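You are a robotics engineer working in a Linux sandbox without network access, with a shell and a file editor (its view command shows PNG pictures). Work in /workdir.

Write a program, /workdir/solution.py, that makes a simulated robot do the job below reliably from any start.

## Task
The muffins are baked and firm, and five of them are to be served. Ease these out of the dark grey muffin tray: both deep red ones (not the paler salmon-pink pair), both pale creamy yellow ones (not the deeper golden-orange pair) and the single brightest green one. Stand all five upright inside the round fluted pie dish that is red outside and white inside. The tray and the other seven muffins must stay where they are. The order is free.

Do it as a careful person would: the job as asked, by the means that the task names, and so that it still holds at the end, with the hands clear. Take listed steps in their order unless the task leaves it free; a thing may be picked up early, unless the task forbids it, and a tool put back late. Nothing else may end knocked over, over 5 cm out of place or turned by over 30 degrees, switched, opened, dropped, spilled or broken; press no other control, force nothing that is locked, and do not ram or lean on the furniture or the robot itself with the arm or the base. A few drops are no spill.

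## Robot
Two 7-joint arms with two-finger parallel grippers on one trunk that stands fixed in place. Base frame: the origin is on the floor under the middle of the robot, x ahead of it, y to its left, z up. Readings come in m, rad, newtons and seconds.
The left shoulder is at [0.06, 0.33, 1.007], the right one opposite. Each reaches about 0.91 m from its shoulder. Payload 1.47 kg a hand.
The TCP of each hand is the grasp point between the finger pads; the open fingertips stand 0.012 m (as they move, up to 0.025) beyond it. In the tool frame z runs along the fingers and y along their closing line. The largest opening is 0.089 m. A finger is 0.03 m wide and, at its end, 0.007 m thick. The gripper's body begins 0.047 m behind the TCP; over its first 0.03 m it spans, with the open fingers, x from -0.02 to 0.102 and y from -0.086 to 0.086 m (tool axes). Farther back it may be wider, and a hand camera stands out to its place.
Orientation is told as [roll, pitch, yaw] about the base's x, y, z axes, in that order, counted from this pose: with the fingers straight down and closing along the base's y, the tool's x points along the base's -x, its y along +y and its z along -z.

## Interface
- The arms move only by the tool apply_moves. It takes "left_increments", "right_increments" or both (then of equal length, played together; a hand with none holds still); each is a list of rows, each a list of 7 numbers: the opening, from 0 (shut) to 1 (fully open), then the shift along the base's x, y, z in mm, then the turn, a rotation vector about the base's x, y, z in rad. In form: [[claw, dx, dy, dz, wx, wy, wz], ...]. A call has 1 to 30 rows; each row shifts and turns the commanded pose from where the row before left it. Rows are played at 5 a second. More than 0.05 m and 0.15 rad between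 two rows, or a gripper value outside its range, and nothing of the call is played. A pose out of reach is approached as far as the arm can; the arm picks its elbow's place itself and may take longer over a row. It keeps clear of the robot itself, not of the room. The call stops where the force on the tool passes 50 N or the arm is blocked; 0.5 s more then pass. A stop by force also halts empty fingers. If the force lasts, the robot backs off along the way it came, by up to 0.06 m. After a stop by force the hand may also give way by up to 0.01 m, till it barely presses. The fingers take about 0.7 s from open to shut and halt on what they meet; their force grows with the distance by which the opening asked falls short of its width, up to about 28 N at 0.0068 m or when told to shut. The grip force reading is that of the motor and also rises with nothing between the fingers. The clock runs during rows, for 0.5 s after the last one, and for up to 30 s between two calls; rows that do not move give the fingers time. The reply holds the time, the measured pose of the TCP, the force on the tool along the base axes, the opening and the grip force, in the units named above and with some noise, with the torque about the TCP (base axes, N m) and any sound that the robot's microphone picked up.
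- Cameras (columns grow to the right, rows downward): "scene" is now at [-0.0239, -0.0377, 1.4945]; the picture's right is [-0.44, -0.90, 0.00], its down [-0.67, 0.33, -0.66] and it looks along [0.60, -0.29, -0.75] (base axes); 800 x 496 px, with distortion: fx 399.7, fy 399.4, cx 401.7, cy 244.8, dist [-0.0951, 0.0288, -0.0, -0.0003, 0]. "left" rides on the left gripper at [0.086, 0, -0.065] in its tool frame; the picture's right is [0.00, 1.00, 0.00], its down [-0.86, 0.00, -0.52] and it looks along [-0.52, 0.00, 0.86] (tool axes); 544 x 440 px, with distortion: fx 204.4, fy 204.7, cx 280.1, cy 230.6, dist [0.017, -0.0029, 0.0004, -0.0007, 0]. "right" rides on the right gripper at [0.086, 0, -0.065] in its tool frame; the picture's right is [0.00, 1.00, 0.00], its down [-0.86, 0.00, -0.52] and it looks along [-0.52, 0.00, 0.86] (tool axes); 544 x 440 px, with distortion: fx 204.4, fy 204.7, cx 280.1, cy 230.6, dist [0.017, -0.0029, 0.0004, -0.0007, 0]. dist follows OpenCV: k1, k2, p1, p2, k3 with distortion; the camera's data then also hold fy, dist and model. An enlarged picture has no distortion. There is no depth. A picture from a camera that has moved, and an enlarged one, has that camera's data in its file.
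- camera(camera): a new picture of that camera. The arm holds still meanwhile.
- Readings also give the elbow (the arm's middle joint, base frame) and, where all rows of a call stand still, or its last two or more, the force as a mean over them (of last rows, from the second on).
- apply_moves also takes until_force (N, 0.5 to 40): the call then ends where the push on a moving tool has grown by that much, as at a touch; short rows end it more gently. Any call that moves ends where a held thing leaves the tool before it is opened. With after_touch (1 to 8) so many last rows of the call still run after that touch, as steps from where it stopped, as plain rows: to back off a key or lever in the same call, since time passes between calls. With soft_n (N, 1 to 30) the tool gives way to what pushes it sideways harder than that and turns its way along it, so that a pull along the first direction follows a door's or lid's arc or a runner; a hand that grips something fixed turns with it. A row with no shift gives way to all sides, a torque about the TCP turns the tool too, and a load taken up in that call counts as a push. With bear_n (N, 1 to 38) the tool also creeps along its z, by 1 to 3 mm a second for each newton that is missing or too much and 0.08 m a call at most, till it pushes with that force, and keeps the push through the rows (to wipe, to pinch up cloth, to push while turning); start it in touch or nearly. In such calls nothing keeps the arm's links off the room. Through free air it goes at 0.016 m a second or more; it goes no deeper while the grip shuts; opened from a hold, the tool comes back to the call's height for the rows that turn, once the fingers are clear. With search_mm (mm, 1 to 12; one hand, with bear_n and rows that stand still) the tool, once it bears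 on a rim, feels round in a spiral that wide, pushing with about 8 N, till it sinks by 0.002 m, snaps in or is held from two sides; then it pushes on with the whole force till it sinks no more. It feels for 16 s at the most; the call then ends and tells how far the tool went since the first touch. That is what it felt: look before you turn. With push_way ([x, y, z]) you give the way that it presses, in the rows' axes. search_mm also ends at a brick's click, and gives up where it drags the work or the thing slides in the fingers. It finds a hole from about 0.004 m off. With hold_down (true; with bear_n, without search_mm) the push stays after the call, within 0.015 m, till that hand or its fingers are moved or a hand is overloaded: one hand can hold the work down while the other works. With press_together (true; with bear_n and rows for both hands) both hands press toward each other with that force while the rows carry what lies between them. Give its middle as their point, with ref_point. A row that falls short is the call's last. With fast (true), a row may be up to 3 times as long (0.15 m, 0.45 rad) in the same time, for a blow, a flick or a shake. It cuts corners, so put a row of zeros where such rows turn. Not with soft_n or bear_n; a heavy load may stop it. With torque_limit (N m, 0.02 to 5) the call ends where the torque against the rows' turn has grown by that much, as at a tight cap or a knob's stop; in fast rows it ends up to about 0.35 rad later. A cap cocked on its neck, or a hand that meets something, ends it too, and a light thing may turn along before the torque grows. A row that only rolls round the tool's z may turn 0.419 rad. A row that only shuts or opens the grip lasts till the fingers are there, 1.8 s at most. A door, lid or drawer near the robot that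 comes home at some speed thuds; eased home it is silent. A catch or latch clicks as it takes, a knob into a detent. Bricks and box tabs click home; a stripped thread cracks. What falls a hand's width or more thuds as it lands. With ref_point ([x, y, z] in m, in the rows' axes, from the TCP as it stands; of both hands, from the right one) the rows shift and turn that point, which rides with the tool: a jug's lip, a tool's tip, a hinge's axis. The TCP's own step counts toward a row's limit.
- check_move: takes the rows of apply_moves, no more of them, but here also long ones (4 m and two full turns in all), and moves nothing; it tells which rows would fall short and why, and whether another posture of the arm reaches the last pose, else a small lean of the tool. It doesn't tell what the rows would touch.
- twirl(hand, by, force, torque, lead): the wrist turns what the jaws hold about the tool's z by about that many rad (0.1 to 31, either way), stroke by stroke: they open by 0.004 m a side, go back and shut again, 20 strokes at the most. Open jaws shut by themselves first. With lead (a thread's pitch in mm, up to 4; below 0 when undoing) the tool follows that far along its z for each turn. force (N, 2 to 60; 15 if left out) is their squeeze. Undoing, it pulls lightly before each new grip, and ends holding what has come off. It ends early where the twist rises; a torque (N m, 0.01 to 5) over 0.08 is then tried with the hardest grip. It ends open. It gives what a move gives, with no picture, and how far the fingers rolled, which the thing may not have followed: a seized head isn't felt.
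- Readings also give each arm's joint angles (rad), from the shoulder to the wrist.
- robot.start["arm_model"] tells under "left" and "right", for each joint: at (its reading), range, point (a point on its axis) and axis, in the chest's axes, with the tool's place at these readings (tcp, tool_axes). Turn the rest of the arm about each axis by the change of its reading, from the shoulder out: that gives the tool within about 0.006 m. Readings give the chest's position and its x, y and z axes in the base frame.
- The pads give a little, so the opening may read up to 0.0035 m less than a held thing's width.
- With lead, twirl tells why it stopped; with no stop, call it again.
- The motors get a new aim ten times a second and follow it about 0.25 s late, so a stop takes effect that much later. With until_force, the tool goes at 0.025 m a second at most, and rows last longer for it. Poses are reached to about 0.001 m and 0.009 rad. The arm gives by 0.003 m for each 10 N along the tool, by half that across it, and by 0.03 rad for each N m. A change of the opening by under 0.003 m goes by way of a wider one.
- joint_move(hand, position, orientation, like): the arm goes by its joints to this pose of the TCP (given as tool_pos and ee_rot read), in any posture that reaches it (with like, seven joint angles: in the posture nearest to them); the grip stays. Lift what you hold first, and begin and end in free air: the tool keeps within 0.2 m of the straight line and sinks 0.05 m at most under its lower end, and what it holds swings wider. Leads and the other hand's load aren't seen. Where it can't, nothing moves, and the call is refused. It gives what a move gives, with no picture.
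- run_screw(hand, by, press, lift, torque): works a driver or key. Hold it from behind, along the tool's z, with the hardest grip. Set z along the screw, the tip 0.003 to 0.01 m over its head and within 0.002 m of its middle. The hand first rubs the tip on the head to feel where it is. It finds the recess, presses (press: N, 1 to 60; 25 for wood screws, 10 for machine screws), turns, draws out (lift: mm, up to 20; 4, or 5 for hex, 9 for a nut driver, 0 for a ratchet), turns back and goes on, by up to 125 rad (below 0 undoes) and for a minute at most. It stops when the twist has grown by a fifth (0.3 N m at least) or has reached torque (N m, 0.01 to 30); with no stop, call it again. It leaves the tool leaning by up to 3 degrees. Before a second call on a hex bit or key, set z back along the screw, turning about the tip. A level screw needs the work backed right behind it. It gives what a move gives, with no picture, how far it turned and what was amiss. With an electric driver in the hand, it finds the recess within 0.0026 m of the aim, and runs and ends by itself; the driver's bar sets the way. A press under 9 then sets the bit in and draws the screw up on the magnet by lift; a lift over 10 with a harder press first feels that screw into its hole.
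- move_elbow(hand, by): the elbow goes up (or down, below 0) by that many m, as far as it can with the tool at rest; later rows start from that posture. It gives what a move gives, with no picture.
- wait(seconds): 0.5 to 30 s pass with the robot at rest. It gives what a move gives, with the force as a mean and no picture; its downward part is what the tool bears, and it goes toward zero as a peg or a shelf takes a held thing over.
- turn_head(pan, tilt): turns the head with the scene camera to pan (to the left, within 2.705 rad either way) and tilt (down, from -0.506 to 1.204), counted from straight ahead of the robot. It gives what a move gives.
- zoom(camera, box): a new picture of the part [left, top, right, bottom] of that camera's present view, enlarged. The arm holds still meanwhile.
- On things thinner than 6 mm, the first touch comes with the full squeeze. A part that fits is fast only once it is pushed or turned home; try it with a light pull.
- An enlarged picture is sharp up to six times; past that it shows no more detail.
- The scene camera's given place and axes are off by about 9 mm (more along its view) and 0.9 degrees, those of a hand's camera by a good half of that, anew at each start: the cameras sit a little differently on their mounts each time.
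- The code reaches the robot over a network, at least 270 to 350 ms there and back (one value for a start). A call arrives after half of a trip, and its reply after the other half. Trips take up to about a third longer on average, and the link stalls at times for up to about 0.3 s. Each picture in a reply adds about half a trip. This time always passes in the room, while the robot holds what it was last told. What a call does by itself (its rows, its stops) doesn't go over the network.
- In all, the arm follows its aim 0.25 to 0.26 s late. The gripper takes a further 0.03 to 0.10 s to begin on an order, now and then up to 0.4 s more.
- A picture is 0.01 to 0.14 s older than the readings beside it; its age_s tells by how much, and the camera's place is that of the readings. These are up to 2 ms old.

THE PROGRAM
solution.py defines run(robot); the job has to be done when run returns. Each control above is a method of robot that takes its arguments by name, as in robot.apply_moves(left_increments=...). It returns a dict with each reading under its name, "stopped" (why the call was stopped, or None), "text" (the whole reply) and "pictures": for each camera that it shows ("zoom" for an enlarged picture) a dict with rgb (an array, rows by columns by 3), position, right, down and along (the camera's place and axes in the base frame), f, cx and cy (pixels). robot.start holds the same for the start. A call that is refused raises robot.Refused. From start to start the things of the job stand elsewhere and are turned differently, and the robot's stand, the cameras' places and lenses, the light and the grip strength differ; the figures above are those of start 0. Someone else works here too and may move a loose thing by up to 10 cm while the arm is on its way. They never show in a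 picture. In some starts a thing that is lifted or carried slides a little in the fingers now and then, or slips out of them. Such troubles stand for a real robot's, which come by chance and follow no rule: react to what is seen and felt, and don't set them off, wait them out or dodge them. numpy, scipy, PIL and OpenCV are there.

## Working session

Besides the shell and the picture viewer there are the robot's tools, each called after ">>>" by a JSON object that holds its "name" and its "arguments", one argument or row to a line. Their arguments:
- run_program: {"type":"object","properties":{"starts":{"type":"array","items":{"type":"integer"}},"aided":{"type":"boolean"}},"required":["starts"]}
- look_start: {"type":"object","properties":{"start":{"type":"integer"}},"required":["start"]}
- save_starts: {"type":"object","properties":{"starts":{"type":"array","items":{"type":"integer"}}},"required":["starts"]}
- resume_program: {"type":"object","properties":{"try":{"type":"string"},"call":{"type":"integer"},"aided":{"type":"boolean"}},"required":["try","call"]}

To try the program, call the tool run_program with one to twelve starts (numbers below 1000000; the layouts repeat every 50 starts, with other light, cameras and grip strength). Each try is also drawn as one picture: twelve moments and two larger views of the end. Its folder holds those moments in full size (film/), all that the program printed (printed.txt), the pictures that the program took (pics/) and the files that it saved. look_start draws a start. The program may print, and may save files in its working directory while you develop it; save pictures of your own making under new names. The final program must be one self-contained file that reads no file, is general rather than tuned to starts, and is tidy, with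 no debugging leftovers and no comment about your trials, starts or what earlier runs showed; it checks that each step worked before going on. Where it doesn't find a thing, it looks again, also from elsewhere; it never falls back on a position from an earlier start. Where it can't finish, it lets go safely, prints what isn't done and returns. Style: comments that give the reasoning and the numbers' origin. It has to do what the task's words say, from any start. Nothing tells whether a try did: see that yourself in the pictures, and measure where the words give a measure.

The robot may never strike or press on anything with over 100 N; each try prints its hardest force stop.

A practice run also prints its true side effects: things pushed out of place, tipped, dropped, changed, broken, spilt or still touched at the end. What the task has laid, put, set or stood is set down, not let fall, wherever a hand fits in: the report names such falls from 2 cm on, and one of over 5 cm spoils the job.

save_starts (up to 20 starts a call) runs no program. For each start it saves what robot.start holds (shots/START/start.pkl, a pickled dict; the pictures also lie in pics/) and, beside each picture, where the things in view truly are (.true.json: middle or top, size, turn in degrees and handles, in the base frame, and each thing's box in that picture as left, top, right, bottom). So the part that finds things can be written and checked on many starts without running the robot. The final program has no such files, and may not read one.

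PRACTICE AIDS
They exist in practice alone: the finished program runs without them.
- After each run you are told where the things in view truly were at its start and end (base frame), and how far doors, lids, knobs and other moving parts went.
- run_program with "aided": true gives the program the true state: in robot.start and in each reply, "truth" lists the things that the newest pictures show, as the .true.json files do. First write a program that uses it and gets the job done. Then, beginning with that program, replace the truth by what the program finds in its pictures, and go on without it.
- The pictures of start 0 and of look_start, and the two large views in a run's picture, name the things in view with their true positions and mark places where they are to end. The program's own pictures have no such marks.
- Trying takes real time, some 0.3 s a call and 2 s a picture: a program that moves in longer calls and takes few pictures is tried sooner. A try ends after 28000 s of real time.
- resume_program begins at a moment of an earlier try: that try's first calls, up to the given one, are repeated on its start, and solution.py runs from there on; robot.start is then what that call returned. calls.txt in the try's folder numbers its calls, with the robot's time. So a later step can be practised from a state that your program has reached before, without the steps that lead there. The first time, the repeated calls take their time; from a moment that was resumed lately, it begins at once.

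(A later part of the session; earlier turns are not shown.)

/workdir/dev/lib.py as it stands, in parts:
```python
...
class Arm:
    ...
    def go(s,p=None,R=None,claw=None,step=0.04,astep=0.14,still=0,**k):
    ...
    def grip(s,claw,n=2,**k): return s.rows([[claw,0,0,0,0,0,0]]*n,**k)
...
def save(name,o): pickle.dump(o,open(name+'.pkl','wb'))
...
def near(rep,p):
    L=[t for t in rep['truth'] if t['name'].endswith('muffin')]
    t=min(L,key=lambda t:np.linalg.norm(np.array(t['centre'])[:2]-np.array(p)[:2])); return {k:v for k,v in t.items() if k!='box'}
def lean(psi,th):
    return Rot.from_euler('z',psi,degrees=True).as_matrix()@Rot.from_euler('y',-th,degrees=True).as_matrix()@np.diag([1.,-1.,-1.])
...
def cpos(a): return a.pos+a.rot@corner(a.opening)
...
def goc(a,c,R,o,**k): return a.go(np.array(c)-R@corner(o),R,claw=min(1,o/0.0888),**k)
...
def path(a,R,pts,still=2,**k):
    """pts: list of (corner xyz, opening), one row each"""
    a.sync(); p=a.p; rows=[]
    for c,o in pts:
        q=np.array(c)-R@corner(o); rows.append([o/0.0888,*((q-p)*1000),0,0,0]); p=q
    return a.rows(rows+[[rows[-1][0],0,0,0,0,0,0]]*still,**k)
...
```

```bash
cd /workdir; for d in $(ls -d runs/* | tail -2); do echo $d; cut -c1-150 $d/printed.txt | grep -v snap | sed 's/elb.*\]//; s/rimz.*top/top/'; done
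```

```text
runs/009_start12
           t 2.4 cor [ 0.4851 -0.0895  1.1546] F [0.1, 0.4, 0.3] open 0.089 gf 0.1  
3.769272804260254
           t 5.6 cor [ 0.4841 -0.1144  1.1306] F [0.2, 0.3, 0.2] open 0.089 gf 0.1  
11.055188655853271
hover      t 7.6 cor [ 0.4345 -0.0391  1.041 ] F [0.1, -0.8, -0.6] open 0.0658 gf 0.0  
over       t 9.4 cor [ 0.4369 -0.0377  1.0021] F [-0.3, 0.2, 0.1] open 0.0643 gf 0.1  
in         t 11.3 cor [ 0.4369 -0.0382  0.9891] F [-0.1, 0.0, 3.2] open 0.0503 gf 0.8  
       red muffin [0.437, -0.039, 0.987] top 1.005 tin [([0.519, -0.08, 0.982], 0)]
lift       t 13.9 cor [ 0.4367 -0.0381  1.0472] F [0.3, -0.2, -0.2] open 0.0502 gf 0.1  
       red muffin [0.436, -0.039, 0.989] top 1.006 tin [([0.519, -0.08, 0.982], 0)]
46.56829643249512
REL 0.0582
hover      t 15.7 cor [0.435  0.0458 1.0391] F [-0.3, -1.1, -1.0] open 0.0657 gf 0.2  
over       t 18.0 cor [0.4376 0.0465 1.0019] F [-0.2, -0.8, 0.0] open 0.0642 gf 0.1  
in         t 20.1 cor [0.4368 0.0468 0.9874] F [0.9, -0.3, 3.4] open 0.0483 gf 1.6  
       red muffin [0.436, 0.046, 0.986] top 1.003 tin [([0.519, -0.08, 0.982], 0)]
shut       t 21.3 cor [0.4359 0.046  0.9843] F [0.6, -0.5, 3.3] open 0.0457 gf 2.0  
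       red muffin [0.436, 0.046, 0.984] top 1.002 tin [([0.519, -0.08, 0.984], 1)]
lift       t 24.0 cor [0.4357 0.046  1.0411] F [0.6, 0.6, -0.2] open 0.0448 gf 1.0  
       red muffin [0.435, 0.045, 1.036] top 1.054 tin [([0.519, -0.08, 0.982], 0)]
113.10233187675476
REL 0.0531
hover      t 26.0 cor [ 0.5189 -0.038   1.0399] F [-0.2, 1.0, -0.5] open 0.0664 gf 0.1  
over       t 28.3 cor [ 0.5189 -0.0387  1.0011] F [-0.4, 0.3, 1.6] open 0.0644 gf 0.0  
in         t 30.6 cor [ 0.5195 -0.0371  0.9859] F [-1.2, -0.6, 5.9] open 0.0456 gf 2.4  
       yellow muffin [0.519, -0.037, 0.987] top 1.005 tin [([0.519, -0.08, 0.982], 0)]
lift       t 33.2 cor [ 0.5188 -0.0372  1.042 ] F [0.0, 1.0, -1.4] open 0.0451 gf 0.7  
       yellow muffin [0.518, -0.038, 1.038] top 1.056 tin [([0.519, -0.08, 0.982], 0)]
161.25297451019287
REL 0.005
dish       t 36.6 cor [ 0.4613 -0.4335  1.0454] F [-0.2, 0.4, -0.4] open 0.0451 gf 0.7  
       yellow muffin [0.46, -0.434, 1.04] top 1.059 tin [([0.519, -0.08, 0.982], 0)]

low        t 39.9 cor [ 0.5128 -0.4689  0.979 ] F [-0.8, -0.1, -0.8] open 0.0451 gf 0.8  
       yellow muffin [0.511, -0.469, 0.974] top 0.993 tin []
 touch     t 42.2 cor [ 0.513  -0.4684  0.9686] F [0.1, 0.0, 0.7] open 0.0451 gf 1.0  stopped in row 7 (right hand): the force 
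       yellow muffin [0.512, -0.468, 0.965] top 0.984 tin []
open       t 43.7 cor [ 0.5109 -0.4699  0.9713] F [-0.3, 0.6, -0.3] open 0.0666 gf 0.1  
       yellow muffin [0.512, -0.468, 0.965] top 0.984 tin []
       yellow muffin [0.512, -0.468, 0.965] top 0.984 tin [([0.519, -0.08, 0.982], 0)]
203.00788140296936
hover      t 49.3 cor [0.5196 0.0448 1.0388] F [1.1, -1.0, -0.1] open 0.0666 gf 0.0  
over       t 51.6 cor [0.5188 0.0447 1.0028] F [-0.1, 0.0, -0.3] open 0.0642 gf 0.1  
in         t 53.9 cor [0.5204 0.046  0.9858] F [0.1, 0.4, 5.7] open 0.0492 gf 1.1  
       yellow muffin [0.52, 0.045, 0.986] top 1.006 tin [([0.519, -0.08, 0.981], 0)]
shut       t 55.1 cor [0.5192 0.0448 0.9828] F [0.6, 0.2, 8.1] open 0.044 gf 3.2  
       yellow muffin [0.519, 0.045, 0.986] top 1.006 tin [([0.519, -0.08, 0.982], 0)]
lift       t 57.8 cor [0.518  0.0442 1.037 ] F [-0.7, 0.0, -0.7] open 0.0435 gf 1.2  
       yellow muffin [0.517, 0.043, 1.034] top 1.054 tin [([0.519, -0.08, 0.982], 0)]
247.4097626209259
REL 0.003
dish       t 61.6 cor [ 0.463  -0.4316  1.0456] F [-0.6, -0.6, -0.7] open 0.0435 gf 1.5  
       yellow muffin [0.462, -0.432, 1.042] top 1.062 tin [([0.519, -0.08, 0.982], 0)]

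low        t 65.0 cor [ 0.3979 -0.432   0.9795] F [0.9, -0.3, 0.0] open 0.0435 gf 1.2  
       yellow muffin [0.397, -0.433, 0.976] top 0.996 tin [([0.519, -0.08, 0.982], 0)]
 touch     t 67.5 cor [ 0.3985 -0.4322  0.9675] F [0.0, 0.5, 1.2] open 0.0435 gf 1.2  stopped in row 8 (right hand): the force 
       yellow muffin [0.398, -0.432, 0.965] top 0.985 tin [([0.519, -0.08, 0.982], 0)]
open       t 69.0 cor [ 0.3963 -0.4337  0.9701] F [0.4, -0.7, -0.6] open 0.0657 gf 0.0  
       yellow muffin [0.398, -0.432, 0.965] top 0.985 tin [([0.519, -0.08, 0.982], 0)]
       yellow muffin [0.398, -0.432, 0.965] top 0.985 tin [([0.519, -0.08, 0.982], 0)]
290.5580976009369
hover      t 74.0 cor [ 0.5174 -0.1221  1.0406] F [0.0, 0.0, 0.8] open 0.0657 gf 0.1  
over       t 76.4 cor [ 0.5202 -0.122   1.0013] F [-0.2, 0.9, 0.3] open 0.0633 gf 0.0  
in         t 78.8 cor [ 0.5197 -0.1219  0.9828] F [-0.6, -0.1, 7.5] open 0.0437 gf 2.8  
       bright green muffin [0.519, -0.123, 0.984] top 1.002 tin [([0.519, -0.081, 0.982], 4)]
shut       t 80.1 cor [ 0.5196 -0.1221  0.9796] F [-0.3, -1.2, 8.3] open 0.0427 gf 2.6  
       bright green muffin [0.519, -0.123, 0.981] top 1.0 tin [([0.519, -0.081, 0.979], 3)]
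lift       t 82.8 cor [ 0.5182 -0.1222  1.0335] F [-0.8, -0.2, 0.0] open 0.0422 gf 1.9  
       bright green muffin [0.517, -0.123, 1.03] top 1.049 tin [([0.519, -0.08, 0.982], 0)]
343.6933469772339
REL 0.0035
dish       t 85.9 cor [ 0.4612 -0.4313  1.0455] F [-0.3, -0.5, -0.4] open 0.0416 gf 1.5  
       bright green muffin [0.46, -0.432, 1.042] top 1.06 tin [([0.519, -0.08, 0.982], 0)]

low        t 89.2 cor [ 0.4421 -0.4917  0.9791] F [0.5, -0.1, -0.4] open 0.0416 gf 1.8  
       bright green muffin [0.441, -0.493, 0.975] top 0.994 tin [([0.519, -0.08, 0.982], 0)]
 touch     t 91.6 cor [ 0.4426 -0.4921  0.9677] F [-0.9, -0.1, 0.5] open 0.0419 gf 1.6  stopped in row 8 (right hand): the forc
       bright green muffin [0.442, -0.493, 0.965] top 0.984 tin [([0.519, -0.08, 0.982], 0)]
open       t 93.1 cor [ 0.4404 -0.4936  0.9703] F [-0.3, 0.2, -0.2] open 0.066 gf 0.0  
       bright green muffin [0.442, -0.493, 0.965] top 0.984 tin [([0.519, -0.08, 0.982], 0)]
       bright green muffin [0.442, -0.493, 0.965] top 0.984 tin []
387.06214118003845
runs/009_start7
           t 2.4 cor [ 0.4839 -0.34    1.1552] F [0.6, 0.1, -0.4] open 0.0888 gf 0.0  
3.5156667232513428
           t 5.6 cor [ 0.4857 -0.3649  1.1299] F [0.6, 0.2, 0.3] open 0.0888 gf 0.1  
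10.296471118927002
hover      t 7.6 cor [ 0.4356 -0.2893  1.0386] F [-0.1, 0.7, -0.4] open 0.0662 gf 0.1  
over       t 9.9 cor [ 0.437  -0.2881  1.0023] F [-0.7, -1.0, 0.2] open 0.0642 gf 0.0  
in         t 11.8 cor [ 0.4351 -0.2874  0.99  ] F [-0.1, -1.0, 3.7] open 0.0483 gf 1.6  
       red muffin [0.436, -0.288, 0.987] top 1.005 tin [([0.519, -0.33, 0.982], 0)]
lift       t 14.4 cor [ 0.4357 -0.2873  1.0485] F [0.0, 0.0, -0.5] open 0.0499 gf 0.1  
       red muffin [0.435, -0.287, 0.989] top 1.006 tin [([0.519, -0.33, 0.982], 0)]
46.04098439216614
REL 0.0595
hover      t 16.2 cor [ 0.4348 -0.2045  1.0395] F [-0.3, 0.3, -0.1] open 0.0658 gf 0.1  
over       t 18.5 cor [ 0.4343 -0.2026  1.0031] F [0.4, -0.5, 0.1] open 0.0644 gf 0.1  
in         t 20.6 cor [ 0.437  -0.2053  0.9871] F [0.1, 0.3, 4.5] open 0.0484 gf 2.2  
       red muffin [0.436, -0.205, 0.986] top 1.004 tin [([0.519, -0.33, 0.982], 0)]
shut       t 21.9 cor [ 0.436 -0.204  0.985] F [-0.5, 0.0, 4.9] open 0.0452 gf 1.9  
       red muffin [0.435, -0.204, 0.985] top 1.003 tin [([0.519, -0.33, 0.983], 1)]
lift       t 24.5 cor [ 0.4348 -0.2042  1.041 ] F [-0.4, 0.1, 0.2] open 0.0449 gf 0.6  
       red muffin [0.434, -0.205, 1.036] top 1.055 tin [([0.519, -0.33, 0.982], 0)]
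112.11704611778259
REL 0.005
dish       t 29.4 cor [ 0.472  -0.8918  1.0439] F [0.3, -0.3, -0.1] open 0.0443 gf 0.0  
       red muffin [0.454, -0.904, 0.965] top 0.982 tin []

low        t 34.2 cor [ 0.5338 -0.8708  0.98  ] F [-0.1, 0.5, 0.4] open 0.0443 gf 0.0  
       red muffin [0.455, -0.904, 0.965] top 0.982 tin []
 touch     t 37.1 cor [ 0.5338 -0.8709  0.9608] F [0.4, -0.2, -0.5] open 0.044 gf 0.1  
       red muffin [0.455, -0.904, 0.965] top 0.982 tin []
open       t 38.5 cor [ 0.5321 -0.8689  0.9638] F [0.6, 1.1, 0.3] open 0.0662 gf 0.1  
       red muffin [0.455, -0.904, 0.965] top 0.982 tin []
       red muffin [0.455, -0.904, 0.965] top 0.982 tin []
158.01634120941162
hover      t 45.3 cor [ 0.5174 -0.2889  1.0375] F [0.5, 0.6, 0.1] open 0.0662 gf 0.1  
over       t 48.4 cor [ 0.5199 -0.2869  1.004 ] F [0.1, 0.2, 0.2] open 0.0641 gf 0.0  
in         t 50.6 cor [ 0.5203 -0.2891  0.9845] F [-0.3, 0.1, 5.8] open 0.0463 gf 2.9  
       yellow muffin [0.519, -0.288, 0.987] top 1.005 tin [([0.519, -0.33, 0.982], 0)]
lift       t 53.3 cor [ 0.5192 -0.2891  1.0418] F [0.6, -0.2, 0.3] open 0.0456 gf 1.7  
       yellow muffin [0.518, -0.289, 1.038] top 1.057 tin [([0.519, -0.33, 0.982], 0)]
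194.08491611480713
REL 0.0038
dish       t 57.8 cor [ 0.4738 -0.8903  1.0445] F [0.6, -0.1, 0.6] open 0.0456 gf 1.3  
       yellow muffin [0.474, -0.889, 1.04] top 1.06 tin []

low        t 61.2 cor [ 0.4345 -0.9446  0.9784] F [-0.2, 0.1, 0.3] open 0.0456 gf 1.1  
       yellow muffin [0.435, -0.944, 0.974] top 0.993 tin []
 touch     t 63.8 cor [ 0.4342 -0.9455  0.9675] F [0.3, 0.6, 1.2] open 0.0456 gf 1.9  stopped in row 9 (right hand): the force 
       yellow muffin [0.435, -0.945, 0.965] top 0.984 tin []
open       t 65.3 cor [ 0.4326 -0.9435  0.9701] F [-0.5, -0.2, -0.5] open 0.0657 gf 0.2  
       yellow muffin [0.435, -0.945, 0.965] top 0.984 tin []
       yellow muffin [0.435, -0.945, 0.965] top 0.984 tin []
240.84839487075806
hover      t 71.9 cor [ 0.5209 -0.2046  1.0423] F [0.1, -0.4, 0.8] open 0.0657 gf 0.0  
over       t 73.9 cor [ 0.5182 -0.2059  1.001 ] F [-0.8, -0.8, -0.2] open 0.0635 gf 0.1  
in         t 76.2 cor [ 0.5197 -0.2044  0.9846] F [-0.1, -0.8, 6.0] open 0.0491 gf 1.1  
       yellow muffin [0.518, -0.205, 0.986] top 1.005 tin [([0.519, -0.33, 0.981], 0)]
shut       t 77.5 cor [ 0.519  -0.2045  0.9822] F [0.4, 1.0, 7.0] open 0.0454 gf 2.5  
       yellow muffin [0.518, -0.205, 0.985] top 1.005 tin [([0.519, -0.33, 0.981], 0)]
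lift       t 80.1 cor [ 0.5186 -0.2049  1.0374] F [-0.8, 0.2, -1.1] open 0.0451 gf 1.2  
       yellow muffin [0.518, -0.205, 1.035] top 1.055 tin [([0.519, -0.33, 0.982], 0)]
287.86870193481445
REL 0.0024
dish       t 84.9 cor [ 0.4722 -0.891   1.0457] F [-0.1, 1.1, 0.0] open 0.0451 gf 2.1  
       yellow muffin [0.472, -0.89, 1.043] top 1.063 tin []

low        t 88.1 cor [ 0.4707 -0.8284  0.9792] F [-0.9, 0.8, 0.5] open 0.0451 gf 1.3  
       yellow muffin [0.471, -0.828, 0.977] top 0.996 tin []
 touch     t 90.6 cor [ 0.4725 -0.8292  0.9667] F [-0.3, 0.2, 1.6] open 0.0451 gf 1.8  stopped in row 8 (right hand): the force
       yellow muffin [0.472, -0.828, 0.965] top 0.985 tin []
open       t 92.1 cor [ 0.4709 -0.827   0.9692] F [-0.2, -0.5, 0.8] open 0.0658 gf 0.1  
       yellow muffin [0.472, -0.828, 0.966] top 0.985 tin []
       yellow muffin [0.472, -0.828, 0.966] top 0.985 tin []
335.2519462108612
hover      t 97.9 cor [ 0.5204 -0.3713  1.038 ] F [0.9, 0.1, -0.2] open 0.0658 gf 0.0  
over       t 99.7 cor [ 0.5186 -0.3719  1.0042] F [-0.5, -0.3, 0.3] open 0.0645 gf 0.1  
in         t 102.2 cor [ 0.5193 -0.3732  0.9808] F [0.8, -0.1, 7.8] open 0.044 gf 2.9  
       bright green muffin [0.519, -0.374, 0.982] top 1.001 tin [([0.52, -0.331, 0.98], 4)]
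shut       t 103.5 cor [ 0.5188 -0.3725  0.9791] F [-0.1, -2.3, 8.1] open 0.042 gf 3.5  
       bright green muffin [0.519, -0.373, 0.98] top 0.999 tin [([0.52, -0.331, 0.978], 3)]
lift       t 106.1 cor [ 0.5187 -0.3716  1.0348] F [0.2, -0.1, 0.9] open 0.0415 gf 1.0  
       bright green muffin [0.518, -0.373, 1.031] top 1.05 tin [([0.519, -0.33, 0.982], 0)]
383.85199332237244
REL 0.0038
dish       t 110.1 cor [ 0.4687 -0.8901  1.047 ] F [0.3, 0.0, 0.4] open 0.0415 gf 1.5  
       bright green muffin [0.467, -0.889, 1.042] top 1.062 tin []

low        t 113.4 cor [ 0.4118 -0.8748  0.9802] F [0.1, 0.0, 0.5] open 0.0415 gf 1.4  
       bright green muffin [0.411, -0.874, 0.976] top 0.995 tin []
 touch     t 115.8 cor [ 0.4121 -0.8753  0.9683] F [0.7, 0.1, 0.9] open 0.0415 gf 2.0  stopped in row 8 (right hand): the force
       bright green muffin [0.411, -0.875, 0.965] top 0.984 tin []
open       t 117.3 cor [ 0.4105 -0.8731  0.971 ] F [0.3, -0.3, 0.2] open 0.0658 gf 0.0  
       bright green muffin [0.412, -0.875, 0.965] top 0.984 tin []
       bright green muffin [0.412, -0.875, 0.965] top 0.984 tin []
430.009152173996
```

```bash
cd /workdir; ls runs/009_start7 ; python3 - <<'E'
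import pickle
from PIL import Image
L=pickle.load(open('runs/009_start7/log.pkl','rb'))
D={d['tag']:d for d in L}
tags=['s1','s2','hover1','held1','dish2','placed2','dish4','end','endz']
W=Image.new('RGB',(544*3,442*3))
for k,t in enumerate(tags):
    p=D[t]['pictures']; p=p.get('right',p.get('zoom'))
    W.paste(Image.fromarray(p['rgb']),((k%3)*544,(k//3)*442))
W.save('dev/m.png')
print([t for t in D['end']['truth'] if t['name']=='pie dish'])
print([t for t in D['end']['truth'] if 'green' in t['name']])
E
```

```text
calls.txt
film
film.png
log.pkl
pics
printed.txt
solution.py
[{'name': 'pie dish', 'top': [0.472, -0.892, 0.947], 'size': [0.158, 0.158], 'yaw': 92.0}, {'name': 'pie dish', 'centre': [0.472, -0.892, 0.962], 'size': [0.252, 0.254, 0.045], 'yaw': 92.0, 'tilt': 0, 'foot_top_z': [0.94, 0.985]}]
[{'name': 'bright green muffin', 'centre': [0.412, -0.875, 0.965], 'corners': [[0.441, -0.879, 0.972], [0.414, -0.846, 0.973], [0.383, -0.873, 0.972], [0.404, -0.902, 0.966]], 'top_z': 0.984}]
```

View /workdir/dev/m.png

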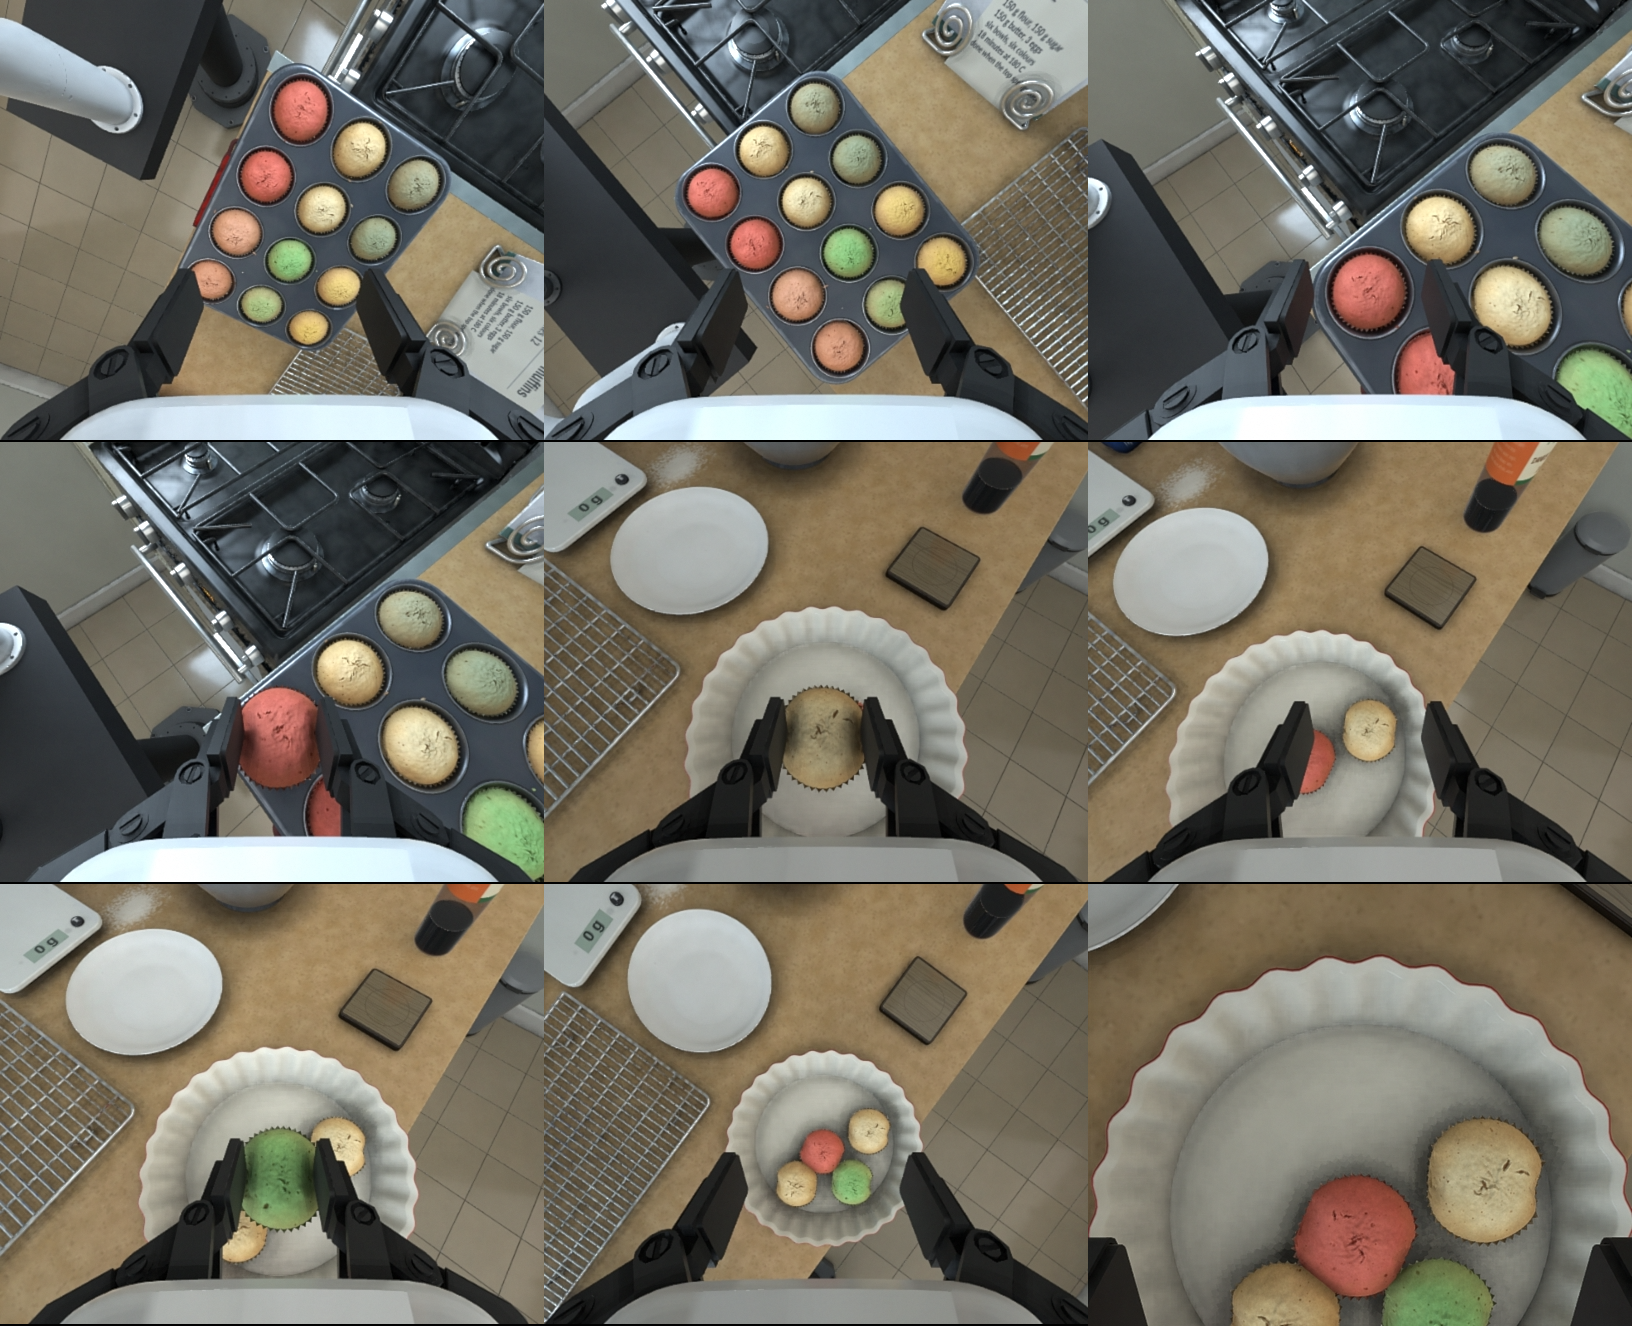

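```bash
cd /workdir; cat >> dev/lib.py <<'E'
def which(robot,starts):
    k=robot.start['left_tool_pos']
    return min(starts,key=lambda s:np.linalg.norm(np.array(KEYS[s])-k))
E
python3 - <<'E' >> dev/lib.py
import pickle
print('KEYS=',{s:pickle.load(open(f'/workdir/shots/{s}/start.pkl','rb'))['left_tool_pos'] for s in range(40)})
E
cat > dev/e7.py <<'E'
def run(robot):
    T0=time.time()
    V={1:'A',3:'B',6:'C',8:'E',9:'F',10:'J5',14:'J8',16:'K'}
    v=V[which(robot,V)]; print('VARIANT',v)
    a=Arm(robot)
    tin=np.array([t for t in robot.start['truth'] if t['name']=='muffin tin'][0]['centre'])
    a.go([tin[0]-0.03,tin[1]-0.03,1.15],lean(50,31),step=0.045,astep=0.149); robot.camera(camera='right')
    def info(tag,xy):
        t=near(a.last,xy); u=[u for u in a.last['truth'] if u['name']=='muffin tin'][0]; c=cpos(a); l=a.last
        print('%-7s cz %.4f F %s o %.4f gf %.1f | m %s top %.3f REL %.1f | tin %s %s %s'%(tag,c[2],l['right_wrist_force'],a.opening,l['right_gripper_force'],np.round((np.array(t['centre'])-[*xy,0])*1000).astype(int),t['top_z'],(c[2]-t['centre'][2])*1000,np.round((np.array(u['centre'])-tin)*1000).astype(int),u['tilt'],(l['stopped'] or '')[:60]))
    for dx,dy in [(-0.0835,0.042),(-0.0835,0.126),(0,-0.042)]:
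        x,y,_=near(a.last,tin[:2]+[dx,dy])['centre'] if 'truth' in a.last else (0,0,0)
        th=30 if v=='F' else 45
        R=lean(50,th); h=np.array([np.cos(np.radians(50)),np.sin(np.radians(50)),0]); C=lambda z,f=0: np.array([x,y,z])+f*h
        goc(a,C(1.03),R,0.064,step=0.045,astep=0.149,still=1); goc(a,C(1.001),R,0.060 if v[0]=='J' else 0.064,step=0.015,still=1); print(near(a.last,(x,y))['name'])
        wide=[(0.996,0.061),(0.993,0.061),(0.991,0.0575),(0.988,0.0575),(0.986,0.054),(0.984,0.054),(0.982,0.0505),(0.981,0.0505)]
        if v in 'AFE':
            for rep in range(2 if v=='E' else 1):
                if rep: 
                    path(a,R,[(C(0.986),0.044),(C(0.991),0.044),(C(0.994),0.044),(C(0.998),0.064),(C(1.0),0.064)]); info('out',(x,y))
                path(a,R,[(C(z),o) for z,o in wide]); info('in',(x,y))
                path(a,R,[(C(0.981),0.044)]); info('shut',(x,y))
        elif v=='K':
            for z,o in wide[1::2]:
                path(a,R,[(C(z),o)],still=3); info('in',(x,y))
            path(a,R,[(C(0.979),0.047)],still=3); info('in',(x,y))
            path(a,R,[(C(0.979),0.040)]); info('shut',(x,y))
        elif v=='B':
            for z,o,roll in [(0.995,0.061,6),(0.993,0.0575,-6),(0.990,0.054,6),(0.987,0.054,-6),(0.985,0.0505,5),(0.982,0.0505,0)]:
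                R2=Rot.from_rotvec(h*np.radians(roll)).as_matrix()@R
                goc(a,C(z),R2,o,still=1,astep=0.11)
            info('in',(x,y))
            path(a,R,[(C(0.981),0.044)]); info('shut',(x,y))
        elif v=='C':
            path(a,R,[(C(1.0,-0.012),0.056),(C(0.996,-0.012),0.056),(C(0.994,-0.012),0.052),(C(0.991,-0.011),0.052),(C(0.989,-0.009),0.0485)]); info('in',(x,y))
            path(a,R,[(C(0.987,-0.006),0.0485),(C(0.985,-0.003),0.0485),(C(0.983,0),0.0485),(C(0.982,0.003),0.0485)]); info('in',(x,y))
            path(a,R,[(C(0.981,0.003),0.044)]); info('shut',(x,y))
        elif v[0]=='J':
            rows=[]
            for o,n in [(0.060,5),(0.0567,4),(0.0534,4),(0.050,4)]: rows+=[[o/0.0888,0,0,0,0,0,0]]*n
            r=a.rows(rows,bear_n=int(v[1]),push_way=[0,0,-1]); info('in',(x,y)); print([l for l in r['text'].split('\n') if ':' not in l or 'bear' in l or 'crept' in l])
            a.rows([[0.044/0.0888,0,0,0,0,0,0]]*3); info('shut',(x,y))
        a.rows([[a.claw,0,0,4,0,0,0]]*5+[[a.claw,0,0,10,0,0,0]]*2); info('lift',(x,y))
        a.grip(a.claw,8); info('hold',(x,y))
        a.rows([[a.claw,0,0,-7,0,0,0]]*4+[[0.064/0.0888,0,0,0,0,0,0]]*2+[[0.064/0.0888,0,0,12,0,0,0]]*3); print('real',time.time()-T0)
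    goc(a,[tin[0]-0.04,tin[1]+0.04,1.07],lean(50,31),0.0888); robot.camera(camera='right')
E
cat dev/lib.py dev/e7.py > solution.py
```

```text
(no output)
```

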